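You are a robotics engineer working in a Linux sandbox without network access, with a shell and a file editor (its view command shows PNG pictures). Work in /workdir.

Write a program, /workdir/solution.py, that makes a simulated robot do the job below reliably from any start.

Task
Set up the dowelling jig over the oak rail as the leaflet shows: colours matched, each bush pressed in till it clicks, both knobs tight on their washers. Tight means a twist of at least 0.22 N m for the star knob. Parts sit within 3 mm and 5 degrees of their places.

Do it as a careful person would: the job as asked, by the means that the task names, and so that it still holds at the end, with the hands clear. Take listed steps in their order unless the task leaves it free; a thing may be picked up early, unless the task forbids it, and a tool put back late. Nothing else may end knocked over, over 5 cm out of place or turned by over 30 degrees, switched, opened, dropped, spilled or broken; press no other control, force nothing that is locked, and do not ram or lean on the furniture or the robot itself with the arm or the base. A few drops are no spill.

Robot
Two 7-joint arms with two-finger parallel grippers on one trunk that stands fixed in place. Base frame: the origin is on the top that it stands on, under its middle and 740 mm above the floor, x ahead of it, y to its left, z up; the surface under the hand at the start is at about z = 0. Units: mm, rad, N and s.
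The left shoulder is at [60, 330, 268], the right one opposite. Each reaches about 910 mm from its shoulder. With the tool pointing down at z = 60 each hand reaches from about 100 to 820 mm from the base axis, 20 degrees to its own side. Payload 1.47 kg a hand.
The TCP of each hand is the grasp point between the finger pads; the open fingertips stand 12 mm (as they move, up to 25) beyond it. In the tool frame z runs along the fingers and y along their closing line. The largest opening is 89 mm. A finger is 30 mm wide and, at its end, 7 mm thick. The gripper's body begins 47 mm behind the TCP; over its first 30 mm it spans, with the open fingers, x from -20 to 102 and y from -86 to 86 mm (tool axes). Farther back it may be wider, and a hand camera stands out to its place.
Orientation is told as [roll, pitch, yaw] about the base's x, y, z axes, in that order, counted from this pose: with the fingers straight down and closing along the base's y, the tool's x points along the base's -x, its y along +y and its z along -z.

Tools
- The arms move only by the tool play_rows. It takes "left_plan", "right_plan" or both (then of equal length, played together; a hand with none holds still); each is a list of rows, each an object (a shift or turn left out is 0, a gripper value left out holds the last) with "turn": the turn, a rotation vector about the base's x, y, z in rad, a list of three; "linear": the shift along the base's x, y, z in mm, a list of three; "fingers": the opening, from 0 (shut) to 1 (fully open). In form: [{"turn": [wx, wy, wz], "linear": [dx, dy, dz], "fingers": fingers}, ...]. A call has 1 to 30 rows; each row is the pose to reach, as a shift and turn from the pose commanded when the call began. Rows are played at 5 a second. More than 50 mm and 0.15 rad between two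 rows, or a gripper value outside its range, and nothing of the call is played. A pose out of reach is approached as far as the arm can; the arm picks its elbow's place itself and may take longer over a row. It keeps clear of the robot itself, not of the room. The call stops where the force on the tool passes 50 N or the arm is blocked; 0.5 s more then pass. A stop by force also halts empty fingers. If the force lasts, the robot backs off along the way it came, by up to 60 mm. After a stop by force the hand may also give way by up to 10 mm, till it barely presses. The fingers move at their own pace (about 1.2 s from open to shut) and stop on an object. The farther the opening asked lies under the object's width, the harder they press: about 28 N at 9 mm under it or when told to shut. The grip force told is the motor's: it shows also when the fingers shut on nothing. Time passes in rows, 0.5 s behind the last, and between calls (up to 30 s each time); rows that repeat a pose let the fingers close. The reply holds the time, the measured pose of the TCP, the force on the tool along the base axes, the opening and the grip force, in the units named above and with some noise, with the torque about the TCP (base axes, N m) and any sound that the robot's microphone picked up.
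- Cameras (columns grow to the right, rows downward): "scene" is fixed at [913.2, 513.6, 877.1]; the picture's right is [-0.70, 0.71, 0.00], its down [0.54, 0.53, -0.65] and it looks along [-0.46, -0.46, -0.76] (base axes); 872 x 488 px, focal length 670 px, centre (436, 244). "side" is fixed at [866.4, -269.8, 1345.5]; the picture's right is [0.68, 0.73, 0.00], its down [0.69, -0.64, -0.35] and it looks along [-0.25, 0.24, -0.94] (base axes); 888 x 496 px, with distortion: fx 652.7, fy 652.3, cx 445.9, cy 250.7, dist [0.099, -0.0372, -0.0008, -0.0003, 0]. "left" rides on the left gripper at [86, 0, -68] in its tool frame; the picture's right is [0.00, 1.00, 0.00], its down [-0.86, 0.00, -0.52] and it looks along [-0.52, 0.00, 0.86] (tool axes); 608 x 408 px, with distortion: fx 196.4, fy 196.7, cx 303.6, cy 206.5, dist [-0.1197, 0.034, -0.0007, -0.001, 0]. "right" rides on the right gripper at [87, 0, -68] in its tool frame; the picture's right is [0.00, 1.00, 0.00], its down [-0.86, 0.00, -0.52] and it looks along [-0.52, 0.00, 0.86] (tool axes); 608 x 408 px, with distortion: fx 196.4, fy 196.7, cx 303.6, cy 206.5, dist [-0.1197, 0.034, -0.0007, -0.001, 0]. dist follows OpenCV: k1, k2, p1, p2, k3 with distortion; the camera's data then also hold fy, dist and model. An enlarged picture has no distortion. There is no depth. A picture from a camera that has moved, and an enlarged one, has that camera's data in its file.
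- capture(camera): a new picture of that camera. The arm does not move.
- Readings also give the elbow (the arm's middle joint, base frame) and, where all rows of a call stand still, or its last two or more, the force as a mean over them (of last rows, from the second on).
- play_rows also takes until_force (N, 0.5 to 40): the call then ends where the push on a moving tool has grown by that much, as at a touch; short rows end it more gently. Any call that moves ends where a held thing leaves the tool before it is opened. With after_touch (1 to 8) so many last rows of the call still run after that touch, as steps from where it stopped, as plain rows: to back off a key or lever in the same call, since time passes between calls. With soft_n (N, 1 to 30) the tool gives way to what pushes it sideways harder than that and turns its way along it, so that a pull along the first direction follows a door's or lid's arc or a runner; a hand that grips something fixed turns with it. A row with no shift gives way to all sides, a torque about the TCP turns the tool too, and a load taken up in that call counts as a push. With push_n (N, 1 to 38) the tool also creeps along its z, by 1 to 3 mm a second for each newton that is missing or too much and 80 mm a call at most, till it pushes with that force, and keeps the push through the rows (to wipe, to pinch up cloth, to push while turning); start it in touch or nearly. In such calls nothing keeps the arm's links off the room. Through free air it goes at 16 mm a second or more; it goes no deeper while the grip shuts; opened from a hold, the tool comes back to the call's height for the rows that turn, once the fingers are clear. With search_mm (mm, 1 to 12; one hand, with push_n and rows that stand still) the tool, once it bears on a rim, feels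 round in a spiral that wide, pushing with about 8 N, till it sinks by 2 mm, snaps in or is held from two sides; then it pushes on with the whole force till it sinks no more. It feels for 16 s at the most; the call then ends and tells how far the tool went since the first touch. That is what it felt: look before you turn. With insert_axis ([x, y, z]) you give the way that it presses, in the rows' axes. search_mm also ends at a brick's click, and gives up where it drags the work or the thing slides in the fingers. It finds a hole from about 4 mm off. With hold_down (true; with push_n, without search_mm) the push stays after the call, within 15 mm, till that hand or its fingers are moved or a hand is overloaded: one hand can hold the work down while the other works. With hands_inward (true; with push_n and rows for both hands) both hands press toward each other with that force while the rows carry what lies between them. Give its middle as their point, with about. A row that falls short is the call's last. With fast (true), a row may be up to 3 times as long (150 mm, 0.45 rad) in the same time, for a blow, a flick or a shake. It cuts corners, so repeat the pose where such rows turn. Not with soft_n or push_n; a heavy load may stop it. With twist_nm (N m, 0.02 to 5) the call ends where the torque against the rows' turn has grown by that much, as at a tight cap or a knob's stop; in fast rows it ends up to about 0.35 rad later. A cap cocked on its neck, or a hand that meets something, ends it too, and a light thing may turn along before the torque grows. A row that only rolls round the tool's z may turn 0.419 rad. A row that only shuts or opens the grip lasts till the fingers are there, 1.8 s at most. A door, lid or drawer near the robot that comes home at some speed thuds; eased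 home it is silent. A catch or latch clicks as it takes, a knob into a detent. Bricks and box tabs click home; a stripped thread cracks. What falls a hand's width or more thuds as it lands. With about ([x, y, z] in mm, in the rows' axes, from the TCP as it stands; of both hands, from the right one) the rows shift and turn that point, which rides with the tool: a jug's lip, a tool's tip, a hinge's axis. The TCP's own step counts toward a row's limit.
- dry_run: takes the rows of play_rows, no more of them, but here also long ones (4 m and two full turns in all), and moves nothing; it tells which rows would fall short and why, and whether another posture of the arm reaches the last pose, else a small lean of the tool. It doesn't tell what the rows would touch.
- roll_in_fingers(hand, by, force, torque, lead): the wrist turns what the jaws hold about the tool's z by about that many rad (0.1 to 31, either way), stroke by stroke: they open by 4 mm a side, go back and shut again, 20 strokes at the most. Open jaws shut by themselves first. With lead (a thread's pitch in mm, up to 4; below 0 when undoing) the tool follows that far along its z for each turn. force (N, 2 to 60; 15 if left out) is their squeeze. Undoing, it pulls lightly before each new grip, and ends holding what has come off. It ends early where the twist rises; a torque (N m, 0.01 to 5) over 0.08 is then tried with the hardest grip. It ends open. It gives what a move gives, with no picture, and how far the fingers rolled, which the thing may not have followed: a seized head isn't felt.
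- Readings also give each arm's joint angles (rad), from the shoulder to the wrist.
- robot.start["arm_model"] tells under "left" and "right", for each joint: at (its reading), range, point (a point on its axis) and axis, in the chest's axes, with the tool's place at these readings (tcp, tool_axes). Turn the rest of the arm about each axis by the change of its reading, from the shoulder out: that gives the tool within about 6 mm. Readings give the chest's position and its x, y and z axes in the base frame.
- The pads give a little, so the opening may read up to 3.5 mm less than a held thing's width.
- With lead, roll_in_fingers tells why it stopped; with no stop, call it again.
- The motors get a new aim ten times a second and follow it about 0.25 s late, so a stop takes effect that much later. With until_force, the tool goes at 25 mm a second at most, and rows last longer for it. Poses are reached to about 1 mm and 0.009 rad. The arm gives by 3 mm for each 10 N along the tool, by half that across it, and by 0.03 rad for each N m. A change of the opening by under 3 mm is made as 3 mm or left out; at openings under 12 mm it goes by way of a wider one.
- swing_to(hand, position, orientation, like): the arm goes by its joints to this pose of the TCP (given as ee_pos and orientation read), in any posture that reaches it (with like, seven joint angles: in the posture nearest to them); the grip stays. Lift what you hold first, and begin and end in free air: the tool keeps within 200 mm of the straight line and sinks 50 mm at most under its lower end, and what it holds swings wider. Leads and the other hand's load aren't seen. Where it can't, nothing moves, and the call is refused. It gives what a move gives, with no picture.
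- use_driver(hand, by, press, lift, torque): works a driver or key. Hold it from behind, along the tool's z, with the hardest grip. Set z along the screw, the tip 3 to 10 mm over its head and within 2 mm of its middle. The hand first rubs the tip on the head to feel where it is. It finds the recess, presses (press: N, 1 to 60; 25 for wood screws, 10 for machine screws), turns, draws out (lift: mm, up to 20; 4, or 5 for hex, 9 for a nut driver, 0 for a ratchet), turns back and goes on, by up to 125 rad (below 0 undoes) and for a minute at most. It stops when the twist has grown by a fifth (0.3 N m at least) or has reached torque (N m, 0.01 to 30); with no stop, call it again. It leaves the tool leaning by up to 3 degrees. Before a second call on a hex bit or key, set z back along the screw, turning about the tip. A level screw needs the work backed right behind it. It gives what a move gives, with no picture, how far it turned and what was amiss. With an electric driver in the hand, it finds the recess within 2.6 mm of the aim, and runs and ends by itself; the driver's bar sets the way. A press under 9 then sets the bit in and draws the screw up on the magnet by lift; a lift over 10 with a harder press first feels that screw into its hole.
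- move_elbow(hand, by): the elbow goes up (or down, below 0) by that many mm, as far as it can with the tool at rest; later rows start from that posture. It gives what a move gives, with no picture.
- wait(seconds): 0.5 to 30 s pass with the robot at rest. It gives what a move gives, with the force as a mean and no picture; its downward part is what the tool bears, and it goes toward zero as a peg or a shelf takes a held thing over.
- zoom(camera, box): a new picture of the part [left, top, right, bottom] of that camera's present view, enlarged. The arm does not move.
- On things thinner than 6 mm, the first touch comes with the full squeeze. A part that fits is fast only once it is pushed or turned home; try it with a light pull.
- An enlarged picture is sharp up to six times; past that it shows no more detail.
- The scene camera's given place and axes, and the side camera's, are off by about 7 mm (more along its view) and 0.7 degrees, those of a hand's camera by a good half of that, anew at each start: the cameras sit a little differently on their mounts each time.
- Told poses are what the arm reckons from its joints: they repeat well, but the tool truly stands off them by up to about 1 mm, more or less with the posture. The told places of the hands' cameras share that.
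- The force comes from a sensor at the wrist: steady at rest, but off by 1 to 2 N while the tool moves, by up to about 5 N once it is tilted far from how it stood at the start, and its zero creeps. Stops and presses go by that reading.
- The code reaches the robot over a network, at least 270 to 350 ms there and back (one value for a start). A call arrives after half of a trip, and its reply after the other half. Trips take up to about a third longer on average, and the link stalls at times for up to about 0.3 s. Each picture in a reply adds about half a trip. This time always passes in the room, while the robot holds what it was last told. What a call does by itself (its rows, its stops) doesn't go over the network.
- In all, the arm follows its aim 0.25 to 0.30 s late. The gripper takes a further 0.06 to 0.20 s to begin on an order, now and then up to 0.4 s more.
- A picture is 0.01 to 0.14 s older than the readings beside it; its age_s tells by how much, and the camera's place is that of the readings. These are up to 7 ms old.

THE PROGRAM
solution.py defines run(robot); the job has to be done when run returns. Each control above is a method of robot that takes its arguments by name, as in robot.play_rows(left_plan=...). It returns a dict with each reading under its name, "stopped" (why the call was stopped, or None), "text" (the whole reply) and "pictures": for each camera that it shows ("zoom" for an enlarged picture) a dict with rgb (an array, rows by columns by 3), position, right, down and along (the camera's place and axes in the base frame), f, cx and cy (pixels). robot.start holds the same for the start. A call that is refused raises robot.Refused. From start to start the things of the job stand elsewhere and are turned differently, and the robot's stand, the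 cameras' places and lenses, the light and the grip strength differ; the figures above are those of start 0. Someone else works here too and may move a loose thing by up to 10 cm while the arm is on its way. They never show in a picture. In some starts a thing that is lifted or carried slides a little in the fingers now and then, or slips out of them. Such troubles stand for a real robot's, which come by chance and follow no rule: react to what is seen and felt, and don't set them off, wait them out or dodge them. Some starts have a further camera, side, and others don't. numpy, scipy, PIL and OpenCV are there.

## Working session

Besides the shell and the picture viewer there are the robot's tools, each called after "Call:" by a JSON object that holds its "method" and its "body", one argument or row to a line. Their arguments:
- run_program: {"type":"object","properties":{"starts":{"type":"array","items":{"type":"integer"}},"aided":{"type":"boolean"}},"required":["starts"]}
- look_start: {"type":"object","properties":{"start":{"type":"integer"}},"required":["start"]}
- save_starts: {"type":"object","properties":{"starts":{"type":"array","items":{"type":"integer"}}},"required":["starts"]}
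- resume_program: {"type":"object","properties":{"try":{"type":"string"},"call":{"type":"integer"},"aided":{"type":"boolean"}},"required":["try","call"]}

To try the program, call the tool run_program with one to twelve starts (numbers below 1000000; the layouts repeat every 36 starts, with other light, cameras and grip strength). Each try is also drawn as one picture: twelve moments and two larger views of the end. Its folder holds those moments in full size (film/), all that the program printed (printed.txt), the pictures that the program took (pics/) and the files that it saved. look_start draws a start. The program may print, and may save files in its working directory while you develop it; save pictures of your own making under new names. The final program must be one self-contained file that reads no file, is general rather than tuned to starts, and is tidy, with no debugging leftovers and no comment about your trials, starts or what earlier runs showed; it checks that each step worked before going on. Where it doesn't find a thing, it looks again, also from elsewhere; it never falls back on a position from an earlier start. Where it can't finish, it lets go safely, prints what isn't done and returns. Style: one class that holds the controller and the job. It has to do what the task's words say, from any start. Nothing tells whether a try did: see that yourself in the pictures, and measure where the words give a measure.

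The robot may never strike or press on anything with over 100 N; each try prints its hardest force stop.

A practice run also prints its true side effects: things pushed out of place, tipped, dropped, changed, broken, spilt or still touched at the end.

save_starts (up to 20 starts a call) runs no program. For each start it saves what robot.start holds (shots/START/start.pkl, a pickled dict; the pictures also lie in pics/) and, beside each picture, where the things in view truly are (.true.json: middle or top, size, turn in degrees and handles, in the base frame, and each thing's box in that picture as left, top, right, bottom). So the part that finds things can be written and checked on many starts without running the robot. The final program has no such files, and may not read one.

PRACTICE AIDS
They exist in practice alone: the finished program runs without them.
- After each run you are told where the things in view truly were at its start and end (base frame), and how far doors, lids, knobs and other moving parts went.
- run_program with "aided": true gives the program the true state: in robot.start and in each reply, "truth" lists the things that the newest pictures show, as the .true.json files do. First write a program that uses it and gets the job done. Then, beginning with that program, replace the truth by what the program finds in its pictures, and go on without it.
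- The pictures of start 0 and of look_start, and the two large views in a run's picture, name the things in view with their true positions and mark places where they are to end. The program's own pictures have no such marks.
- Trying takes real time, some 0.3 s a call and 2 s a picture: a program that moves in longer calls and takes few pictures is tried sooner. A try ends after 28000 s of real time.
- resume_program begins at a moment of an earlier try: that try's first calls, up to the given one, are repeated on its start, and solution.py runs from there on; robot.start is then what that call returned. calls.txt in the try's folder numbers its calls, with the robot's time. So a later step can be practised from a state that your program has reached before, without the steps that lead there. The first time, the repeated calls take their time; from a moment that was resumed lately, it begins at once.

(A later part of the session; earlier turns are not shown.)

```bash
cd /workdir && cat dev/p1_geom.py dev/p2_models.py
```

```text
"""Set up the dowelling jig: rail, guide bar, three bushes, two washers, two knobs.

Every thing is a small model of boxes and cylinders. The same models serve to
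find the things in the pictures, to measure them in the fingers and to keep
the arms clear of them. Units are mm, rad and N; poses are 4 x 4 matrices.
"""
import functools
import itertools

import cv2
import numpy as np
from scipy.sparse.csgraph import dijkstra
from scipy.spatial.transform import Rotation

X, Y, Z = np.eye(3)
DOWN = np.diag([-1.0, 1.0, -1.0])
HANDS = ("left", "right")


# ---------------------------------------------------------------- geometry

def turn(vector):
    return Rotation.from_rotvec(vector).as_matrix()


def turn_vector(R):
    return Rotation.from_matrix(R).as_rotvec()


def unit(v):
    return v / np.maximum(np.linalg.norm(v, axis=-1, keepdims=True), 1e-9)


def pose(p=(0, 0, 0), R=np.eye(3)):
    T = np.eye(4)
    T[:3, :3], T[:3, 3] = R, p
    return T


def inverse(T):
    return pose(-T[:3, :3].T @ T[:3, 3], T[:3, :3].T)


def apply(T, points):
    return np.asarray(points) @ T[:3, :3].T + T[:3, 3]


def shifted(T, shift):
    return pose(T[:3, 3] + shift, T[:3, :3])


def angle(a, b):
    return float(np.arccos(np.clip(unit(a) @ unit(b), -1, 1)))


def align(a, b):
    """The least turn that takes direction a to direction b."""
    axis = np.cross(a, b)
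    if np.linalg.norm(axis) < 1e-6:
        axis = np.cross(a, X if abs(a[0]) < 0.9 else Y)
    return turn(unit(axis) * angle(a, b))


def heading(v):
    return float(np.arctan2(v[1], v[0]))


def wrapped(a, period=2 * np.pi):
    return (a + period / 2) % period - period / 2


def ramp(x, low, high):
    return np.clip((x - low) / (high - low), 0, 1)


def box(paint, x, y, z, frame=np.eye(4), **extra):
    """A solid that spans the given (from, to) ranges of a frame."""
    ends = np.array([x, y, z], float)
    half = np.abs(ends[:, 1] - ends[:, 0]) / 2
    corners = np.array(list(itertools.product((-1, 1), repeat=3))) * half
    T = frame @ pose(ends.mean(1))
    return dict(paint=paint, T=T, half=half, round=0, corners=apply(T, corners), **extra)


def cylinder(paint, radius, z, at=(0, 0), **extra):
    half = np.array([radius, radius, abs(z[1] - z[0]) / 2])
    a = np.arange(48) * np.pi / 24
    corners = np.vstack([np.c_[np.cos(a), np.sin(a), np.full(48, s)] for s in (-1, 1)]) * half
    T = pose([*at, np.mean(z)])
    return dict(paint=paint, T=T, half=half, round=2, corners=apply(T, corners), **extra)


def ball(centre, radius):
    return dict(box(None, *[(c - radius, c + radius) for c in centre]), round=3)


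def placed(solids, T):
    return [dict(s, T=T @ s["T"], corners=apply(T, s["corners"])) for s in solids]


def corners_of(solids, T=np.eye(4)):
    return apply(T, np.vstack([s["corners"] for s in solids]))


def lowest(solids, T):
    return float(corners_of(solids, T)[:, 2].min())


def distance(solid, points):
    """Signed distance of points from a solid."""
    p = solid["T"][:3, :3].T @ (points - solid["T"][:3, 3]).reshape(-1, 3).T
    k = max(solid["round"], 1)
    p[k - 1] = np.sqrt((p[:k] ** 2).sum(0))
    p = np.abs(p[k - 1:]) - solid["half"][k - 1:, None]
    return (np.sqrt((np.maximum(p, 0) ** 2).sum(0)) + np.minimum(p.max(0), 0)).reshape(points.shape[:-1])


def clearance(points, margins, solids, floor=0.0):
    """For each set of points, the least room (up to 20 mm) that is left beyond their margins."""
    room = points[..., 2] - floor
    low, high = points.min((0, 1)), points.max((0, 1))
    for s in solids:
        near = margins.max() + 20
        a, b = s["corners"].min(0) - near, s["corners"].max(0) + near
        if (a < high).all() and (b > low).all():
            inside = np.ones(room.shape, bool)
            for i in range(3):
                inside &= (points[..., i] > a[i]) & (points[..., i] < b[i])
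            room[inside] = np.minimum(room[inside], distance(s, points[inside]) - s.get("margin", 0))
    return np.minimum((room - margins).min(1), 20)


def surface(solid, spacing):
    """Points on a solid's surface."""
    steps = [np.linspace(-1, 1, int(np.ceil(2 * h / spacing)) + 1 + (h < 1e-6)) for h in solid["half"]]
    p = np.array(list(itertools.product(*steps)))
    p = p[np.abs(p).max(1) == 1]
    if solid["round"]:
        p[:, :2] = unit(p[:, :2]) * np.abs(p[:, :2]).max(1, keepdims=True)
    return apply(solid["T"], p * solid["half"])


def trace(solid, origin, rays, grow=0.0):
    """How far along each ray it enters the solid; infinite where it misses."""
    R, half = solid["T"][:3, :3], np.maximum(solid["half"] + grow, 1e-3)
    o, d, k = (origin - solid["T"][:3, 3]) @ R, R.T @ rays.T + 1e-12, solid["round"]
    middle, width = -o[:, None] / d, half[:, None] / np.abs(d)
    near, far = (middle - width).max(0), (middle + width).min(0)
    if k:
        a, b = (d[:k] ** 2).sum(0), o[:k] @ d[:k]
        root = b * b - a * (o[:k] @ o[:k] - half[0] ** 2)
        width = np.sqrt(np.maximum(root, 0))
        near = np.maximum(near, (-b - width) / a)
        far = np.where(root > 0, np.minimum(far, (-b + width) / a), -np.inf)
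    return np.where((near <= far) & (far > 0), near, np.inf)


# ---------------------------------------------------------------- pictures

def project(view, points):
    """Array coordinates (column, row) of points; far outside for those behind the lens."""
    p = (np.asarray(points) - view["T"][:3, 3]) @ view["T"][:3, :3]
    depth = np.maximum(p[..., 2], 1e-3)
    x, y = np.clip(p[..., 0] / depth, -4, 4), np.clip(p[..., 1] / depth, -4, 4)
    if view["dist"] is not None:
        k1, k2, p1, p2, _ = view["dist"]
        r = np.minimum(x * x + y * y, 4.5)
        s = 1 + k1 * r + k2 * r * r
        x, y = (x * s + 2 * p1 * x * y + p2 * (r + 2 * x * x),
                y * s + p1 * (r + 2 * y * y) + 2 * p2 * x * y)
    uv = np.stack([x, y], -1) * view["f"] + view["centre"]
    return np.where(p[..., 2:] > 5, uv, -1e4)


def in_picture(view, uv, margin=1):
    rows, columns = view["rgb"].shape[:2]
    return ((uv >= margin) & (uv <= np.array([columns, rows]) - 1 - margin)).all(-1)


def rays_through(view, uv):
    flat = (np.asarray(uv, float).reshape(-1, 2) - view["centre"]) / view["f"]
    if view["dist"] is not None:
        flat = cv2.undistortPoints(flat[:, None], np.eye(3), np.array(view["dist"], float))[:, 0]
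    return unit(np.c_[flat, np.ones(len(flat))]) @ view["T"][:3, :3].T


def sample(image, uv):
    """Interpolated values of an image on a two-dimensional grid of coordinates."""
    return cv2.remap(image, uv.astype(np.float32), None, cv2.INTER_LINEAR, borderMode=cv2.BORDER_REPLICATE)


def likeness(paint, rgb):
    """How much colours look like a paint, from 0 to 1. The bench top has brightness 1."""
    r, g, b = np.moveaxis(rgb, -1, 0)
    light = np.maximum(np.maximum(r, g), b)
    r, g, b = np.log(r + 0.04), np.log(g + 0.04), np.log(b + 0.04)
    warm, yellow = r - g, (r + g) / 2 - b
    if paint == "green":
        return ramp(warm, -0.09, -0.17) * ramp(np.abs(yellow), 0.32, 0.2)
    if paint == "red":
        return ramp(warm, 0.42, 0.6) * ramp(yellow - warm, 0.25, 0.0)
    if paint == "blue":
        return ramp(yellow, -0.25, -0.45) * ramp(light, 0.2, 0.35)
    if paint == "yellow":
        return ramp(yellow - warm, 0.45, 0.65) * ramp(light, 0.3, 0.5)
    if paint == "brass":
        glare = ramp(light, 1.65, 1.85) * ramp(warm, 0.15, 0.1) * ramp(yellow, 0.12, 0.25)
        return np.maximum(ramp(yellow - warm, 0.38, 0.55) * ramp(light, 0.3, 0.5), glare)
    if paint == "wood":
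        return (ramp(warm, 0.04, 0.11) * ramp(warm, 0.55, 0.42) * ramp(yellow, 0.14, 0.26)
                * ramp(yellow - warm, 0.65, 0.48) * ramp(light, 0.35, 0.55))
    plain = ramp(np.abs(warm), 0.17, 0.09) * ramp(np.abs(yellow), 0.26, 0.15)
    if paint == "grey":
        return plain * ramp(light, 0.45, 0.7)
    if paint == "steel":
        return plain * ramp(light, 0.2, 0.4)
    if paint == "paper":
        return ramp(np.abs(warm), 0.09, 0.04) * ramp(np.abs(yellow - 0.03), 0.13, 0.06) * ramp(light, 0.8, 1.15)
    if paint == "frame":
        return ramp(light, 1.0, 0.75) * ramp(warm, -0.12, -0.05) * ramp(warm, 0.4, 0.3)
    tinted = ramp(warm, -0.12, -0.2) * ramp(light, 0.3, 0.45)
    return ramp(light, 1.05, 0.75) * (1 - tinted) * ramp(np.abs(yellow) * light, 0.2, 0.1)


def outline(view, corners, spacing):
    """Points on the outline of a convex body, with the outward normals in the picture."""
    p = (corners - view["T"][:3, 3]) @ view["T"][:3, :3]
    if p[:, 2].min() < 5:
        return np.zeros((0, 3)), np.zeros((0, 2))
    flat = (p[:, :2] / p[:, 2:] * view["f"]).astype(np.float32)
    hull = cv2.convexHull(flat, returnPoints=False)[:, 0]
    ring = np.r_[hull, hull[0]]
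    run = np.r_[0, np.cumsum(np.linalg.norm(np.diff(flat[ring], axis=0), axis=1))]
    count = int(np.clip(run[-1] / spacing, 12, 240))
    at = (np.arange(count) + 0.5) * run[-1] / count
    side = np.searchsorted(run, at) - 1
    a, b = corners[ring[side]], corners[ring[side + 1]]
    points = a + (b - a) * ((at - run[side]) / (run[side + 1] - run[side]))[:, None]
    along = unit(project(view, points + 0.1 * unit(b - a)) - project(view, points))
    return points, np.c_[along[:, 1], -along[:, 0]]


def edges(view, solids, others=()):
    """The visible outline points of the painted solids: places, picture normals, solid numbers."""
    found = [(*outline(view, s["corners"], 7), i) for i, s in enumerate(solids) if s["paint"]]
    points, normals = np.vstack([f[0] for f in found]), np.vstack([f[1] for f in found])
    owner = np.concatenate([np.full(len(f[0]), f[2]) for f in found])
    keep = in_picture(view, project(view, points), 3)
    points, normals, owner = points[keep], normals[keep], owner[keep]
    eye = view["T"][:3, 3]
    rays, depth = unit(points - eye), np.linalg.norm(points - eye, axis=1)
    paints = np.array([str(s["paint"]) for s in solids])[owner]
    keep = np.ones(len(points), bool)
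    for i, s in enumerate(solids):
        if s["half"].min() > 0.2:
            hit = trace(s, eye, rays, -0.2)
            keep &= (owner == i) | ((hit > depth) & ~(np.isfinite(hit) & (paints == s["paint"])))
    for s in others:
        hit = trace(s, eye, rays, 0.7)
        keep &= (hit > depth) & ~(np.isfinite(hit) & (paints == "dark") & (s["paint"] == "dark"))
    return points[keep], normals[keep], owner[keep]


def match(view, solids, others, reach):
    """Pair a model's outlines with the picture's edges within about `reach` mm.

    Returns the points, for each the way in which a shift moves it across its
    edge, how far (mm) it has to go, and how well (0 to 1) an edge supports it.
    """
    points, normals, owner = edges(view, solids, others)
    if len(points) == 0:
        return points, points, np.zeros(0), np.zeros(0)
    uv = project(view, points)
    slope = np.stack([((project(view, points + 0.1 * e) - uv) * normals).sum(1) * 10 for e in np.eye(3)], 1)
    scale = np.linalg.norm(slope, axis=1)
    sigma = np.maximum(reach * scale, 1.2)[:, None]
    offsets = np.linspace(-2.5, 2.5, 31) * sigma
    step = np.maximum(sigma / 6, 1.0)[..., None] * normals[:, None]
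    line = uv[:, None] + offsets[..., None] * normals[:, None]
    inner, outer = sample(view["rgb"], line - step), sample(view["rgb"], line + step)
    contrast = np.linalg.norm(inner - outer, axis=-1) / (0.3 + (inner + outer).mean(-1) / 2)
    inner, outer = sample(view["rgb"], line - 2.5 * step), sample(view["rgb"], line + 2.5 * step)
    agree = np.ones_like(contrast)
    for i in np.unique(owner):
        paint, rows = solids[i]["paint"], owner == i
        if paint != "edge":
            inside = likeness(paint, inner[rows])
            agree[rows] = inside * (1 - 0.8 * likeness(paint, outer[rows]))
    strength = ramp(contrast, 0.06, 3.0) ** 0.5 * (0.03 + agree)
    weight = (strength * contrast ** 0.5) ** 2 * np.exp(-0.5 * (offsets / sigma) ** 2) + 1e-12
    weight /= weight.sum(1, keepdims=True)
    shift = (weight * offsets).sum(1)
    support = ramp((weight * strength).sum(1), 0.03, 0.2) * np.exp(-0.125 * (shift / sigma[:, 0]) ** 4)
    return points, slope / scale[:, None], shift / scale, support


def equations(view, solids, others, reach, centre):
    """Weighted rows that tie a small shift and a turn about a centre to the edges in a picture."""
    points, across, shift, support = match(view, solids, others, reach)
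    weight = np.sqrt(support / (1 + (shift / reach) ** 2) / 8) / max(0.15, 0.4 * reach, view["doubt"])
    return np.c_[across, np.cross(points - centre, across)] * weight[:, None], shift * weight


def resemblance(view, solids, others):
    """How well a picture shows the solids, from 0 to 1, and what share of them is in sight."""
    corners = project(view, corners_of(solids))
    low, high = corners.min(0), corners.max(0)
    if low.min() < -5e3:
        return 0.0, 0.0
    pad = 0.1 * (high - low).min()
    uv = np.stack(np.meshgrid(*np.linspace(low - pad, high + pad, 56).T), -1)
    eye, rays = view["T"][:3, 3], rays_through(view, uv)
    depths = np.array([trace(s, eye, rays) - 0.05 * (s["half"].min() < 0.2) for s in solids])
    depth, nearest = depths.min(0), depths.argmin(0)
    hit = np.isfinite(depth)
    free = in_picture(view, uv).ravel()
    middle = np.linalg.norm(solids[0]["T"][:3, 3] - eye)
    for s in others:
        behind = np.where(hit, depth, np.inf if s["paint"] == solids[0]["paint"] else middle)
        free &= trace(s, eye, rays, 1.0) >= behind
    share = (hit & free).sum() / max(hit.sum(), 1)
    if share < 0.1:
        return 0.0, share
    rgb, paints = sample(view["rgb"], uv).reshape(-1, 3), np.array([str(s["paint"]) for s in solids])[nearest]
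    scores, weights = [], []
    for paint in set(paints[hit & free]) - {"edge", "None"}:
        where = hit & free & (paints == paint)
        scores.append(likeness(paint, rgb[where]).mean())
        weights.append(np.sqrt(where.sum()))
    fill = np.average(scores, weights=weights) if scores else 0.0
    if solids[0]["round"] and (free & ~hit).any():
        fill /= 1 + likeness(solids[0]["paint"], rgb[free & ~hit]).sum() / (hit & free).sum()
    _, _, shift, support = match(view, solids, others, 0.6)
    fit = (support * np.exp(-(shift / (0.6 + view["doubt"])) ** 2)).mean() if len(shift) else 0.0
    return float(np.sqrt(fill * fit)), share


def in_line(view, solids, others):
    """Those of the other solids that may show in front of the given ones or behind them."""
    if not others:
        return []
    eye, corners = view["T"][:3, 3], corners_of(solids)
    sight = unit(corners.mean(0) - eye)
    cone = np.arccos((unit(corners - eye) @ sight).min()) + 0.08
    offsets = np.array([s["T"][:3, 3] for s in others]) - eye
    radii = np.linalg.norm([s["half"] for s in others], axis=1) / np.linalg.norm(offsets, axis=1)
    near = (radii > 1) | (np.arccos(unit(offsets) @ sight) < cone + np.arcsin(np.minimum(radii, 1)))
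    return list(itertools.compress(others, near))
< truncated lines 349-361 >
...ew, hiding in zip(views, others)]
        J, misfit = np.vstack([r[0] for r in rows]), np.concatenate([r[1] for r in rows])
        gone = np.r_[centre - start[:3, 3], turn_vector(T[:3, :3] @ start[:3, :3].T)]
        step = np.linalg.solve(J.T @ J + prior, J.T @ misfit - prior @ gone)
        T = pose(centre + step[:3], turn(step[3:]) @ T[:3, :3])
    scores, shares = np.array([resemblance(view, placed(model, T), hiding)
                               for view, hiding in zip(views, others)]).T
    return T, float(scores @ shares / max(shares.sum(), 0.35))


# -------------------------------------------------------------- bench maps

CELL = 4.0
GRID = np.stack(np.meshgrid(np.arange(-40, 1040, CELL), np.arange(-720, 720, CELL), indexing="ij"), -1)


def blank(image, solid, grow):
    """Clear the cells of a map that lie under a solid or within `grow` mm of it."""
    cells = np.rint((solid["corners"][:, :2] - GRID[0, 0]) / CELL).astype(np.int32)
    hull = cv2.convexHull(np.ascontiguousarray(cells[:, ::-1]))
    cv2.polylines(cv2.fillConvexPoly(image, hull, 0), [hull], True, 0, max(1, int(2 * grow / CELL)))


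def sight_map(view, solids):
    """For every eighth pixel, how far the camera sees before it meets one of the solids."""
    rows, columns = view["rgb"].shape[:2]
    uv = np.stack(np.meshgrid(np.arange(0, columns + 7, 8), np.arange(0, rows + 7, 8)), -1)
    rays, depth = rays_through(view, uv), np.full(uv.size // 2, 3000.0)
    for s in solids:
        depth = np.minimum(depth, np.maximum(trace(s, view["T"][:3, 3], rays, 2.0), 0))
    return cv2.erode(depth.reshape(uv.shape[:2]).astype(np.float32), np.ones((2, 2)))


def paint_map(views, paint, height):
    """How much each cell of a level plane looks like a paint; steep and sharp views count most."""
    points = np.dstack([GRID, np.full(GRID.shape[:2], height)])
    total, weights = np.zeros(GRID.shape[:2]), np.full(GRID.shape[:2], 1e-4)
    for view in views:
        rough = in_picture(view, project(view, points[::10, ::10]), -40)
        if rough.any():
            cells = tuple(slice(max(10 * i.min() - 10, 0), 10 * i.max() + 10) for i in np.nonzero(rough))
            uv, offset = project(view, points[cells]), view["T"][:3, 3] - points[cells]
            far = np.linalg.norm(offset, axis=-1)
            weight = in_picture(view, uv) * (sample(view["sight"], uv / 8) > far - 25)
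            weight = weight * ((offset[..., 2] / far) ** 6 * (view["f"][0] / far) ** 2 if height < 40 else 1)
            total[cells] += weight * likeness(paint, sample(view["rgb"], uv))
            weights[cells] += weight
    return (total / weights).astype(np.float32)


def pattern(model):
    """Rings of points just inside and outside each painted face: (paint, points, weight of each)."""
    rings = []
    for s in model[:1] if model[0]["round"] else model:
        if s["paint"] not in (None, "edge"):
            thin = 2 if s["round"] else int(s["half"].argmin())
            wide = [i for i in range(3) if i != thin]
            half = s["half"][wide]
            inset = np.clip(0.1 * half.min(), 5, 12)
            if s["round"]:
                shape = np.array([turn(k * np.pi / 6 * Z)[:2, 0] for k in range(12)])
            else:
                shape = np.array(list(itertools.product(*[np.linspace(-1, 1, 3 + int(h ** 0.5 / 3)) for h in half])))
                shape = shape[np.abs(shape).max(1) == 1]
            for sign, size in ((1, np.maximum(half - inset, 0)), (-1, half + inset + 3)):
                points = np.tile(s["half"], (len(shape), 1))
                points[:, wide] = shape * size
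                rings.append((s["paint"], apply(s["T"], points), sign * half.sum() ** 0.5 / len(shape)))
    total = sum(weight * len(points) for _, points, weight in rings[::2])
    return [(paint, points, weight / total) for paint, points, weight in rings]


def sightings(model, heights, maps, area, count):
    """The likeliest level poses of a model in the paint maps, as (score, pose), the best first."""
    pad, (rows, columns) = 70, GRID.shape[:2]
    padded = functools.cache(lambda paint, level: np.pad(maps(paint, level), pad))
    best, choice = np.zeros((rows, columns), np.float32), np.zeros((rows, columns), int)
    yaws = [0] if model[0]["round"] else np.radians(np.arange(0, 360, 4))
    poses, rings = [pose(z * Z, turn(yaw * Z)) for z in heights for yaw in yaws], pattern(model)
    for number, T in enumerate(poses):
        score = np.zeros_like(best)
        for paint, points, weight in rings:
            for i, j, k in np.rint(apply(T, points) / (CELL, CELL, 12)).astype(int) + (pad, pad, 0):
                score += np.float32(weight) * padded(paint, 12 * max(k, 0))[i:i + rows, j:j + columns]
        choice[score > best] = number
        best = np.maximum(best, score * area)
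    found = []
    for _ in range(count):
        cell = np.unravel_index(best.argmax(), best.shape)
        if best[cell] > 0.12:
            found.append((float(best[cell]), shifted(poses[choice[cell]], (*GRID[cell], 0))))
        best[np.linalg.norm(GRID - GRID[cell], axis=-1) < 24] = 0
    return found


def blob_centre(views, solid, guess):
    """The point near a guess at which the views agree on a patch of a round solid's paint and size."""
    steps = np.arange(-21, 22, 1.5)
    points = np.array(list(itertools.product(steps + guess[0], steps + guess[1], np.arange(3, 40, 1.5))))
    score = -(np.linalg.norm((points - guess) * (1, 1, 0.5), axis=1) / 70) ** 2
    for view in views:
        image = cv2.resize(likeness(solid["paint"], view["rgb"][::2, ::2]), None, fx=0.5, fy=0.5)
        radius = solid["half"][0] * view["f"][0] / np.linalg.norm(guess - view["T"][:3, 3]) / 4
        image = cv2.GaussianBlur(image, (0, 0), 0.6 * radius) - 0.7 * cv2.GaussianBlur(image, (0, 0), 1.3 * radius)
        score += sample(image, project(view, points)[None] / 4)[0]
    return points[score.argmax()]


def fit_round(model, guess, views, scene):
    """The pose and score of a round part near a guess, whichever way it stands or lies."""
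    centre, spread = blob_centre(views, model[0], guess), (6, 6, 6, 0.4, 0.4, 0.4)
    turns = [turn(yaw * Z) @ turn(tilt * Y) for tilt in (0, np.pi) for yaw in (0, np.pi / 6)]
    turns += [turn(k * np.pi / 4 * Z) @ turn(1.4 * Y) for k in range(8)]
    fits = [fit(model, pose(centre, R), views, scene, spread, (4, 3, 2, 1.2)) for R in turns]
    fits = [fit(model, T @ pose(R=turn(spin * Z)), views, scene, spread, (2.5, 1.6, 1, 0.7, 0.5, 0.4))
            for T, _ in sorted(fits, key=lambda f: -f[1])[:3]
            for spin in ((0, np.pi / 6) if len(model) > 6 else (0,))]
    heights = [min(distance(s, T[None, :3, 3])[0] for s in scene if not s["round"]) for T, _ in fits]
    T, score = max(((T, score * ramp(lowest(model, T), -9, -3) * ramp(height, -2, 1))
                    for (T, score), height in zip(fits, heights)), key=lambda f: f[1])
    return shifted(T, max(-lowest(model, T), 0) * Z), score


# ------------------------------------------------------------------ models
# A solid without paint only hides things and stands in the way; a flat one is
# only a mark to be seen. Round parts have their origin in the middle of the
# piece that the fingers take, with z up when they stand the right way.

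COLOURS = ("red", "yellow", "blue")
PLATE_TOP, RAIL_TOP, BAR_TOP, STUD_TOP = 12.0, 36.0, 48.0, 66.0
STUD_X, BUSH_X, THREAD_PITCH = 118.0, dict(zip(COLOURS, (-50.0, 0.0, 50.0))), 1.25
BORE = dict(zip(COLOURS, (3.6, 4.6, 5.6)))
SHANK = dict(zip(COLOURS, (6.0, 7.0, 8.0)))


def label(colour, y, z):
    return box(colour, (BUSH_X[colour] - 17, BUSH_X[colour] + 17), y, (z, z))


def bush_model(colour):
    return [cylinder(colour, 12.8, (-6, 6)), cylinder("steel", SHANK[colour], (-17, -6)),
            cylinder("dark", BORE[colour], (6, 6)), cylinder("dark", BORE[colour] - 0.5, (-17, -17))]


LEAFLET_FACE = pose((0, -96.5, 0), turn(-0.52 * X))
MODELS = {
    "bed": [box("grey", (-139.8, 139.8), (-54.8, 54.8), (0, 11.4)),
            box("frame", (-102.1, 102.1), (-34.6, 34.6), (PLATE_TOP, 19.4)),
            *[label(c, (-51.8, -38.2), PLATE_TOP) for c in COLOURS],
            *[cylinder(None, 4, (PLATE_TOP, STUD_TOP - 0.5), (x, 0)) for x in (-STUD_X, STUD_X)],
            *[cylinder("edge", 3, (STUD_TOP, STUD_TOP), (x, 0)) for x in (-STUD_X, STUD_X)]],
    "board": [box("wood", (-94.8, 94.8), (-89.6, 89.6), (0, 9)),
              box(None, (-85, 85), (-77, -43), (9, 22)),
              box("edge", (-84.8, 84.8), (-76.8, -43), (22, 22)),
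              *[cylinder(None, 3, (9, 21), (x, y)) for x in (-45, 45) for y in (-3, 58)]],
    "tray": [box("steel", (-140, 140), (-75, 75), (0, 9)),
             *[box("wood", (x - 6, x + 6), (15, 65), (9, 17)) for x in (-85, 85)]],
    "leaflet": [box("paper", (-210, 210), (0, 3), (0, 303), LEAFLET_FACE, margin=10),
                box(None, (-210, 210), (-96.5, 96.5), (0, 4), margin=3),
                box(None, (-135, 135), (-10, 65), (0, 145))],
    "rail": [box("wood", (-90, 90), (-22.5, 22.5), (-12, 12))],
    "bar": [box("steel", (-134, 134), (-20, 20), (-6, 6)),
            *[label(c, (-20, -13), 6) for c in COLOURS],
            *[cylinder("edge", SHANK[c] + 1, (6, 6), (BUSH_X[c], 0)) for c in COLOURS],
            *[cylinder("edge", 4.5, (6, 6), (x, 0)) for x in (-STUD_X, STUD_X)]],
    "washer": [cylinder("brass", 12.95, (-3, 3)),
               *[cylinder("edge", 4.2, (z, z)) for z in (-3, 3)]],
    "knob": [cylinder("dark", 15.7, (-6.2, 6.2)), cylinder("dark", 9.5, (-22.2, -6.2)),
             *[cylinder("dark", 5.1, (-6.2, 6.2), 15.4 * turn(k * np.pi / 3 * Z)[:2, 0]) for k in range(6)]],
    **{c: bush_model(c) for c in COLOURS},
}
PARTS = ("rail", "bar", *COLOURS, "washer 1", "washer 2", "knob 1", "knob 2")
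SYMMETRY = {"rail": 2, "bar": 1, "knob": 6}
LEAN_AT_HOME = {"rail": 0.8, "bar": 0.8, "washer": 0.55, "knob": 0.01, **dict.fromkeys(COLOURS, 1.06)}
LET_GO = {"rail": 0.0, "bar": 0.0, "washer": 2.0, "knob": 0.0, **dict.fromkeys(COLOURS, 2.0)}
ENTRY = {"rail": 7.5, "bar": 30.0, "washer": 18.0, "knob": 12.0, **dict.fromkeys(COLOURS, 11.0)}
STEEPEST = 1.1              # the tool's greatest tilt
RIVALS = {"brass": ("yellow",), "dark": ("frame",), "steel": ("grey", "frame")}
TRUNK = [cylinder(None, 48, (0, 60)), box(None, (-90, 60), (-32, 32), (60, 125)),
         cylinder(None, 26, (0, 1200), (-5, 0))]
TALLEST = 275.0             # nothing on the bench stands higher
FULL_OPENING = 88.7
HOVER = 70.0                # the hand comes to a part, and leaves it, straight from so far above
STRETCHED_ELBOW = 0.66      # the fourth joint's reading just short of a straight arm
WIDE = (6, 5, 4, 3, 2, 1.5, 1, 0.6, 0.4)    # how far a fit reaches for edges, round by round
NARROW = (3, 2.2, 1.5, 1, 0.6, 0.4, 0.3)
JOINT_WEIGHTS = np.array([1.5, 1.5, 1.0, 1.2, 0.7, 0.7, 0.35])


def finger_tip(opening):
    """How far the finger tips stand beyond the TCP: the linkage swings them out as they shut."""
    return float(np.sqrt(53 ** 2 - (opening / 2 - 10) ** 2) - 28.4)


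def hand_model(opening):
    """The fingers, their linkage and the gripper's body, in the tool frame."""
    tip, y = finger_tip(opening), opening / 2
    solids = []
    for s in (-1, 1):
        solids += [box("dark", (-15, 15), (s * (y + 0.3), s * (y + 7.6)), (tip - 36.3, tip)),
                   box("dark", (-7.7, 7.7), (s * (y + 6), s * (y + 14.1)), (tip - 45, tip - 10.9)),
                   box(None, (-17, 17), (s * (y + 2), s * (y + 24)), (tip - 70, tip - 36)),
                   box(None, (-7, 7), (s * (y + 2), s * (0.72 * y + 55)), (tip - 100, tip - 54))]
    camera = pose((91, 0, -82), turn(-0.54 * Y))
    return solids + [box(None, (-23, 30), (-52, 52), (-90, -47)), box(None, (-34, 37), (-52, 52), (-150, -90)),
                     box(None, (-56, -33), (-18, 18), (-119, -79)),
                     box(None, (-13, 13), (-13, 13), (-13, 13), camera, lens=True),
                     box(None, (-70, -12), (-5, 5), (-6, 6), pose((91, 0, -83), turn(-0.6 * Y)), lens=True),
                     box(None, (-9, 9), (30, 52), (-173, -155)), cylinder(None, 38, (-290, -150))]


@functools.cache
def hand_points(opening, fine):
    """Points on the hand and the room that each needs: little at work, more on the way."""
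    points, margins = [], []
    for s in hand_model(opening)[:-1 if fine else None]:
        points.append(surface(s, (5.2 if s["paint"] else 22) if fine else 40))
        margins.append(np.full(len(points[-1]), (1.3 if s["paint"] else 6) if fine else 20))
    return np.vstack(points), np.concatenate(margins)


def kind(name):
    return name.split()[0]


def is_round(name):
    return bool(MODELS[kind(name)][0]["round"])


def spun(T, count):
    """A pose, turned about its own z in so many equal steps."""
    return np.array([T @ pose(R=turn(2 * np.pi * k / count * Z)) for k in range(count)])


def home(name):
    """Where a part belongs, in the bed's frame."""
    if name in COLOURS:
        return pose((BUSH_X[name], 0, BAR_TOP + 6))
    stud = STUD_X if name.endswith("1") else -STUD_X
    return pose({"rail": (0, 0, RAIL_TOP - 12), "bar": (0, 0, BAR_TOP - 6), "washer": (stud, 0, BAR_TOP + 3),
                 "knob": (stud, 0, BAR_TOP + 6 + 22.2)}[kind(name)])


@functools.cache
def grips(part):
    """The ways to take a part: (cost, lean, width, holds), with the holds as (cost, tool pose on the part)."""
    _, half_width, half_height = MODELS[part][0]["half"]
    if is_round(part):
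        sides = [(0, 36.9, 0), (np.pi / 6, 41, 0.8)] if part == "knob" else [(0, 2 * half_width, 0)]
        leans, offsets, patch_x = np.arange(-165, 181, 15), (0, -6, 6, -10, 10), [0]
    else:
        sides = [(0, 2 * half_width, 0), (np.pi, 2 * half_width, 0)]
        leans, offsets, patch_x = np.arange(-45, 46, 15), (0, -20, 20), np.arange(-60, 61, 2)
    patch = np.array(list(itertools.product(patch_x, [0], np.linspace(-half_height, half_height, 25))))
    found = []
    for (spin, width, extra), lean in itertools.product(sides, np.radians(leans)):
        R, tip, holds = turn(spin * Z) @ turn(lean * Y) @ DOWN, finger_tip(width), []
        for offset, beyond in itertools.product(offsets, (10, 7, 5.5, 4.2, 3, 1.6, 0, -2, -4, -6, -9)):
            aside = R[:, 0] if is_round(part) else X
            grip = pose(offset * aside - (tip - beyond) * R[:, 2], R)
            x, _, z = apply(inverse(grip), patch).T
            covered = ((np.abs(x) < 14) & (z < tip - 0.5)).sum() / (25 if is_round(part) else 25 * 14)
            centred = offset == 0 or lean != 0 or not is_round(part)
            if centred and covered > (0.55 if is_round(part) else 0.22):
                holds.append((2 * (1 - min(covered, 1)) + 0.03 * abs(offset) + 0.01 * abs(beyond - 7), grip))
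        found.append((extra + 0.3 * min(abs(lean), np.pi - abs(lean)), abs(lean), width,
                      sorted(holds, key=lambda hold: hold[0])))
    return sorted(found, key=lambda family: family[0])
```

```bash
cd /workdir && sed -n 345,364p dev/p1_geom.py && cat dev/p3_motion.py
```

```text
    offsets = np.array([s["T"][:3, 3] for s in others]) - eye
    radii = np.linalg.norm([s["half"] for s in others], axis=1) / np.linalg.norm(offsets, axis=1)
    near = (radii > 1) | (np.arccos(unit(offsets) @ sight) < cone + np.arcsin(np.minimum(radii, 1)))
    return list(itertools.compress(others, near))


def fit(model, start, views, scene, spread, reaches, axes=np.eye(3)):
    """Move a model onto its edges in the views; returns its pose and how well they then show it.

    `spread` tells how far the start may be off: three shifts along and three turns about `axes`.
    """
    frame = np.kron(np.eye(2), axes)
    prior, T = frame @ np.diag(1 / np.square(spread)) @ frame.T, start
    others = [in_line(view, placed(model, T), scene + view["own"] + view["robot"]) for view in views]
    for reach in reaches:
        solids, centre = placed(model, T), T[:3, 3]
        rows = [equations(view, solids, hiding, reach, centre) for view, hiding in zip(views, others)]
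        J, misfit = np.vstack([r[0] for r in rows]), np.concatenate([r[1] for r in rows])
        gone = np.r_[centre - start[:3, 3], turn_vector(T[:3, :3] @ start[:3, :3].T)]
        step = np.linalg.solve(J.T @ J + prior, J.T @ misfit - prior @ gone)


class JigSetter:
    """The controller of both arms and the job that they do."""

    def __init__(self, robot):
        self.robot = robot
        self.state = dict(robot.start)
        self.random = np.random.default_rng(0)
        self.arms = {hand: self.read_arm(hand) for hand in HANDS}
        self.rest = {hand: self.rest_posture(hand) for hand in HANDS}
        self.mount = {hand: np.eye(4) for hand in HANDS}
        self.lens = {hand: self.read_lens(hand) for hand in HANDS}
        self.calibrated = set()
        self.active = None      # the hand that is not at rest
        self.things = {}        # name -> pose, for all that lies somewhere
        self.held = None        # (name, pose in the tool frame) of what the active hand holds
        self.done = []          # the parts that are in their places
        self.bench = None       # map of the bench top
        self.bare = None        # map of where nothing lies on it
        self.surveys = 0
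        self.sounds = []

    # ------------------------------------------------------------ readings

    def call(self, control, **arguments):
        reply = getattr(self.robot, control)(**arguments)
        self.state.update({key: value for key, value in reply.items() if key != "pictures"})
        return reply

    def tool(self, hand):
        R = Rotation.from_euler("xyz", self.state[f"{hand}_orientation"]).as_matrix()
        return pose(self.state[f"{hand}_ee_pos"], R @ DOWN)

    def joints(self, hand):
        return np.array(self.state[f"{hand}_joint angles"], float)

    def opening(self, hand):
        return float(self.state[f"{hand}_opening"])

    def force(self, hand):
        return np.array(self.state[f"{hand}_force"], float)

    # ---------------------------------------------------------- kinematics

    def read_arm(self, hand):
        """An arm's joint twists, and balls that cover its links, at its first readings."""
        model = self.state["arm_model"][hand]
        chest = pose(self.state["chest position"], np.array(self.state["chest axes"]).T)
        points, axes = apply(chest, model["point"]), np.array(model["axis"]) @ chest[:3, :3].T
        twists = np.zeros((7, 4, 4))
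        for twist, point, axis in zip(twists, points, unit(axes)):
            twist[:3, :3] = np.cross(np.eye(3), axis)
            twist[:3, 3] = np.cross(point, axis)
        tool = chest @ pose(model["tcp"], Rotation.from_matrix(np.array(model["tool_axes"]).T).as_matrix())
        shoulder, elbow, wrist = points[0], points[3], points[4]
        side = -np.sign(shoulder[1])
        upper, fore = unit(points[2] - shoulder), axes[4] * np.sign(axes[4] @ (wrist - elbow))
        balls = [(0, shoulder - z * Z, 63) for z in (0, 60, 120, 180, 240)]
        balls += [(2, shoulder + along * upper + side * out * axes[1], 57)
                  for along, out in ((0, 60), (70, 55), (130, 15), (190, 0), (250, 0))]
        balls += [(3, elbow + out * axes[3], 57) for out in (-55, 0, 55)]
        balls += [(4, wrist - back * fore, 55) for back in (320, 250)]
        balls += [(5, wrist - back * fore - side * out * axes[5], 47)
                  for back, out in ((175, 15), (115, 45), (55, 58), (0, 58), (0, 0))]
        balls += [(6, (wrist + apply(tool, -230 * Z)) / 2, 47)]
        link, centres, radii = (np.array(column) for column in zip(*balls))
        low, high = np.array(model["range"]).T + [[0.1], [-0.1]]
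        low[3] = max(low[3], STRETCHED_ELBOW)
        return dict(at=np.array(model["at"]), low=low, high=high, twists=twists, points=points, axes=axes,
                    tool=tool, link=link, centres=np.c_[centres, np.ones(len(centres))], radii=radii)

    def links(self, hand, Q):
        """The displacement of the base and of each link, for each posture in Q."""
        arm = self.arms[hand]
        a = (Q - arm["at"])[..., None, None]
        turns = np.eye(4) + np.sin(a) * arm["twists"] + (1 - np.cos(a)) * (arm["twists"] @ arm["twists"])
        chain = [np.broadcast_to(np.eye(4), (len(Q), 4, 4))]
        for j in range(7):
            chain.append(chain[-1] @ turns[:, j])
        return np.stack(chain, 1)

    def tools(self, hand, Q):
        return self.links(hand, Q)[:, 7] @ self.arms[hand]["tool"]

    def balls(self, hand, links):
        arm = self.arms[hand]
        return (links[:, arm["link"], :3] @ arm["centres"][..., None])[..., 0]

    def solve(self, hand, targets, seeds):
        """Postures near the seeds that reach the target poses, and which of them do."""
        arm, Q, rounds = self.arms[hand], np.array(seeds, float), 26
        for i in range(rounds + 1):
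            links = self.links(hand, Q)
            tool = links[:, 7] @ arm["tool"]
            error = np.c_[(targets[:, :3, 3] - tool[:, :3, 3]) / 300,
                          turn_vector(targets[:, :3, :3] @ tool[:, :3, :3].transpose(0, 2, 1))]
            if i == rounds:
                break
            axes = (links[:, :7, :3, :3] @ arm["axes"][..., None])[..., 0]
            points = (links[:, :7, :3, :3] @ arm["points"][..., None])[..., 0] + links[:, :7, :3, 3]
            J = np.concatenate([np.cross(axes, tool[:, None, :3, 3] - points) / 300, axes], 2)
            pull = np.zeros_like(Q)
            if i < rounds - 6:
                pull[:, 2] = 0.5 * (seeds[:, 2] - Q[:, 2])
            rest = error - (pull[:, None] @ J)[:, 0]
            damping = (0.02 if i < rounds - 10 else 0.001) * np.eye(6)
            step = pull + (J @ np.linalg.solve(J.transpose(0, 2, 1) @ J + damping, rest[..., None]))[..., 0]
            Q += step / np.maximum(1, np.abs(step[:, :6]).max(1, keepdims=True) / 0.5)
            Q[:, :6] = np.clip(Q[:, :6], arm["low"][:6], arm["high"][:6])
        Q[:, 6] = wrapped(Q[:, 6])
        return Q, (np.linalg.norm(error, axis=1) < 0.004) & (np.abs(Q[:, 6]) < arm["high"][6])

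    def seeds(self, hand, targets, swivel=0.0, roll=0.0):
        """Rough elbow-up postures for the target poses."""
        arm = self.arms[hand]
        wrist = targets[:, :3, 3] - 250 * targets[:, :3, 2] - arm["points"][0]
        far = np.clip(np.linalg.norm(wrist, axis=1), 200, 680)
        Q = np.zeros((len(targets), 7))
        Q[:, 0] = np.arctan2(wrist[:, 1], wrist[:, 0]) * np.sign(arm["axes"][0][2])
        Q[:, 1], Q[:, 2], Q[:, 3], Q[:, 4] = far / 350 - 1.2, swivel, 3.5 - far / 290, roll
        Q[:, 5] = (np.pi - Q[:, 3] - Q[:, 1]) * (1 if abs(roll) < 2 else -1)
        twist = turn_vector(self.tools(hand, Q)[:, :3, :3].transpose(0, 2, 1) @ targets[:, :3, :3])[:, 2]
        Q[:, 6] = twist * np.sign(arm["axes"][6] @ arm["tool"][:3, 2])
        return Q

    def rest_posture(self, hand):
        shoulder = self.arms[hand]["points"][0]
        R = turn(np.sign(shoulder[1]) * 0.95 * Z)
        target = pose(shoulder * (1, 1, 0) + R @ (290, 0, 370), R @ DOWN)[None]
        seed = self.seeds(hand, target)
        posture = self.solve(hand, target, seed)[0][0]
        posture[6] = 0.0
        return posture

    # ---------------------------------------------------------- collisions

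    def robot_solids(self, hand, posture, opening):
        links = self.links(hand, posture[None])
        balls = [ball(c, r) for c, r in zip(self.balls(hand, links)[0], self.arms[hand]["radii"])]
        return balls + placed(hand_model(opening), links[0, 7] @ self.arms[hand]["tool"])

    def scene(self, skip=None):
        """The solids of the trunk and of all known things."""
        things = [placed(MODELS[kind(name)], T) for name, T in self.things.items() if name != skip]
        return TRUNK + [s for solids in things for s in solids if s["half"].min() > 0.2]

    def columns(self):
        """The solids of the arms' fixed bases."""
        return [cylinder(None, 64, (0, 300), self.arms[hand]["points"][0][:2]) for hand in HANDS]

    def obstacles(self, hand, skip=None, resting=True):
        """What a hand has to keep clear of, with the other arm at rest or as it stands now."""
        other = HANDS[hand == "left"]
        arm = self.robot_solids(other, self.rest[other] if resting else self.joints(other), 89)
        return self.scene(skip) + [dict(s, margin=10) for s in arm]

    def room(self, hand, Q, obstacles, points, margins):
        """The room that an arm and the given points of its tool have in each posture."""
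        arm, links = self.arms[hand], self.links(hand, Q)
        tools, balls, link = links[:, 7] @ arm["tool"], self.balls(hand, links), arm["link"]
        floor = 0.0 if "leaflet" in self.things else TALLEST
        at = points @ tools[:, :3, :3].transpose(0, 2, 1) + tools[:, None, :3, 3]
        room = np.minimum(clearance(at, margins, obstacles, floor),
                          clearance(balls[:, link > 2], arm["radii"][link > 2] + 12, obstacles))
        room = np.minimum(room, np.minimum(tools[:, 0, 3] - 30, 600 - tools[:, 2, 3]))
        for own, radii, against in ((at, margins * 0 + 8, link < 5),
                                    (balls[:, link > 4], arm["radii"][link > 4], link < 3)):
            gaps = np.linalg.norm(own[:, :, None] - balls[:, None, against], axis=-1)
            room = np.minimum(room, (gaps - radii[:, None] - arm["radii"][against]).min((1, 2)))
        return room

    def swept_points(self, opening, load=None):
        """The points of a hand on its way, with those of what it carries."""
        points, margins = hand_points(round(opening), False)
        if load:
            solids = placed(MODELS[kind(load[0])], load[1])
            extra = np.vstack([surface(s, 25) for s in solids[:2] if s["half"].min() > 0.2])
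            points, margins = np.vstack([points, extra]), np.r_[margins, np.full(len(extra), 12)]
        return points, margins

    def postures(self, hand, targets, obstacles, opening, load=None, below=None):
        """The best free posture for each target pose and its cost, infinite where there is none.

        `below` holds the poses to which the hand then has to go on in a straight line.
        """
        arm, count = self.arms[hand], len(targets)
        now = self.joints(hand) if hand == self.active else self.rest[hand]
        seeds = [np.tile(now, (count, 1))] if hand == self.active else []
        seeds += [self.seeds(hand, targets, swivel, roll)
                  for swivel, roll in ((0, 0), (0.6, -1.2), (-0.6, 1.2), (0.3, 2.5), (-0.3, -2.5))]
        Q, good = self.solve(hand, np.tile(targets, (len(seeds), 1, 1)), np.vstack(seeds))
        index = np.flatnonzero(good)
        cost = np.full(len(Q), np.inf)
        if len(index):
            P = Q[index]
            room = self.room(hand, P, obstacles, *self.swept_points(opening, load))
            ends = P
            if below is not None:
                ends, reached = self.solve(hand, below[index % count], P)
                points, margins = hand_points(round(opening), False)
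                body = points[:, 2] < -45
                room = np.minimum(room, self.room(hand, ends, obstacles, points[body], margins[body] * 0))
                room[~reached | (np.abs(ends - P).max(1) > 0.7)] = -99
            slack = np.minimum(np.minimum(P, ends) - arm["low"], arm["high"] - np.maximum(P, ends))
            cost[index] = (0.12 * np.abs((P - now) * JOINT_WEIGHTS).sum(1) + 0.25 * np.abs(P[:, 2])
                           + 0.1 * np.abs(P[:, 4]) + 0.6 * ramp(slack, 0.35, 0).sum(1) + 0.02 * (20 - room))
            cost[index[room < -4]] = np.inf
        best = cost.reshape(len(seeds), count).argmin(0) * count + np.arange(count)
        return Q[best], cost[best]

    # -------------------------------------------------------------- motion

    def route(self, hand, goal, obstacles):
        """Postures that lead from the present one to the goal through free air."""
        arm, start = self.arms[hand], self.joints(hand)
        swept = self.swept_points(self.opening(hand), self.held if hand == self.active else None)
        ends = np.array([start, goal])
        least = min(0.0, self.room(hand, ends, obstacles, *swept).min()) - 2

        def free(a, b):
            steps = int(np.abs((b - a) * JOINT_WEIGHTS).sum() / 0.07) + 3
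            return self.room(hand, np.linspace(a, b, steps), obstacles, *swept).min() >= least

        if free(start, goal):
            return [goal]
        seeds = np.repeat(ends, 6, 0)
        raised = self.tools(hand, seeds)
        raised[:, 2, 3] += np.tile((50, 110, 190, 110, 200, 290), 2)
        inward = (arm["points"][0] - raised[:, :3, 3])[:, :2]
        raised[:, :2, 3] += (inward - 330 * unit(inward)) * np.tile((0, 0, 0, 0.6, 0.6, 1), 2)[:, None]
        raised = self.solve(hand, raised, seeds)[0]
        for spread in (0.25, 0.6):
            share = self.random.uniform(size=(50, 1))
            extra = raised[self.random.integers(6, size=50)] * share
            extra += raised[self.random.integers(6, 12, size=50)] * (1 - share)
            extra[10:] += self.random.normal(0, spread, (40, 7))
            extra = np.clip(np.vstack([raised, extra]), arm["low"], arm["high"])
            nodes = np.vstack([ends, extra[self.room(hand, extra, obstacles, *swept) >= least + 2]])
            lengths = np.linalg.norm((nodes[:, None] - nodes) * JOINT_WEIGHTS, axis=-1) + 0.3
            checked = set()
            while len(checked) < 250:
                before = dijkstra(lengths, indices=0, return_predecessors=True)[1]
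                if before[1] < 0:
                    break
                path = [1]
                while path[-1] != 0:
                    path.append(before[path[-1]])
                for a, b in zip(path, path[1:]):
                    if (a, b) not in checked:
                        checked.add((a, b))
                        if not free(nodes[a], nodes[b]):
                            lengths[a, b] = lengths[b, a] = 0
                            break
                else:
                    return list(nodes[path[-2::-1]])
        raise RuntimeError(f"no free way for the {hand} arm")

    def swing(self, hand, posture, target=None):
        """Go to a posture by the joints, in legs so short that the tool keeps near a straight line."""
        line = np.linspace(self.joints(hand), posture, 13)
        tools = self.tools(hand, line)
        p = tools[:, :3, 3]
        stray = np.linalg.norm(np.cross(p - p[0], unit(p[-1] - p[0])), axis=1).max()
        if stray > 140 or p[:, 2].min() < min(p[0, 2], p[-1, 2]) - 30:
            self.swing(hand, line[6])
            return self.swing(hand, posture, target)
        target = tools[-1] if target is None else target
        try:
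            reply = self.call("swing_to", hand=hand, position=target[:3, 3].tolist(), like=posture.tolist(),
                              orientation=Rotation.from_matrix(target[:3, :3] @ DOWN).as_euler("xyz").tolist())
        except self.robot.Refused as refusal:
            raise RuntimeError(f"the {hand} arm can't swing there ({refusal})") from None
        if np.linalg.norm(self.tool(hand)[:3, 3] - target[:3, 3]) > 12:
            raise RuntimeError(f"the {hand} arm stopped short ({reply['stopped']})")

    def park(self, hand):
        if np.abs(self.joints(hand) - self.rest[hand]).max() > 0.25:
            for posture in self.route(hand, self.rest[hand], self.obstacles(hand, resting=False)):
                self.swing(hand, posture)

    def travel(self, hand, posture, target):
        """Bring a hand to a pose through free air, with the other one out of its way."""
        if hand != self.active:
            self.park(HANDS[hand == "left"])
            self.active = hand
        route = self.route(hand, posture, self.obstacles(hand, resting=False))
        for via in route[:-1]:
            self.swing(hand, via)
        self.swing(hand, posture, target)

    def slide(self, hand, target, step=12.0, **options):
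        """Move the tool straight to a pose, by at most `step` mm a row."""
        now = self.tool(hand)
        shift, spin = target[:3, 3] - now[:3, 3], turn_vector(target[:3, :3] @ now[:3, :3].T)
        count = int(np.clip(np.ceil(max(np.linalg.norm(shift) / step, np.linalg.norm(spin) / 0.07)), 1, 30))
        rows = [{"linear": (shift * s).tolist(), "turn": (spin * s).tolist()}
                for s in np.arange(1, count + 1) / count]
        return self.call("play_rows", **{f"{hand}_plan": rows}, **options)

    def set_fingers(self, hand, opening):
        share = float(np.clip(opening / FULL_OPENING, 0, 1))
        return self.call("play_rows", **{f"{hand}_plan": [{"fingers": share}]})

    def rise(self, hand, height):
        """Lift the tool straight up, drawing it in if the arm would be too stretched."""
        target = self.tool(hand)
        target[2, 3] = max(target[2, 3], height)
        inward = unit((self.arms[hand]["points"][0] - target[:3, 3]) * (1, 1, 0))
        tries = np.array([shifted(target, inward * d) for d in (0, 20, 40, 70)])
        good = self.solve(hand, tries, np.tile(self.joints(hand), (4, 1)))[1]
        if target[2, 3] > self.tool(hand)[2, 3] + 2:
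            self.slide(hand, tries[good.argmax()], 25)
```

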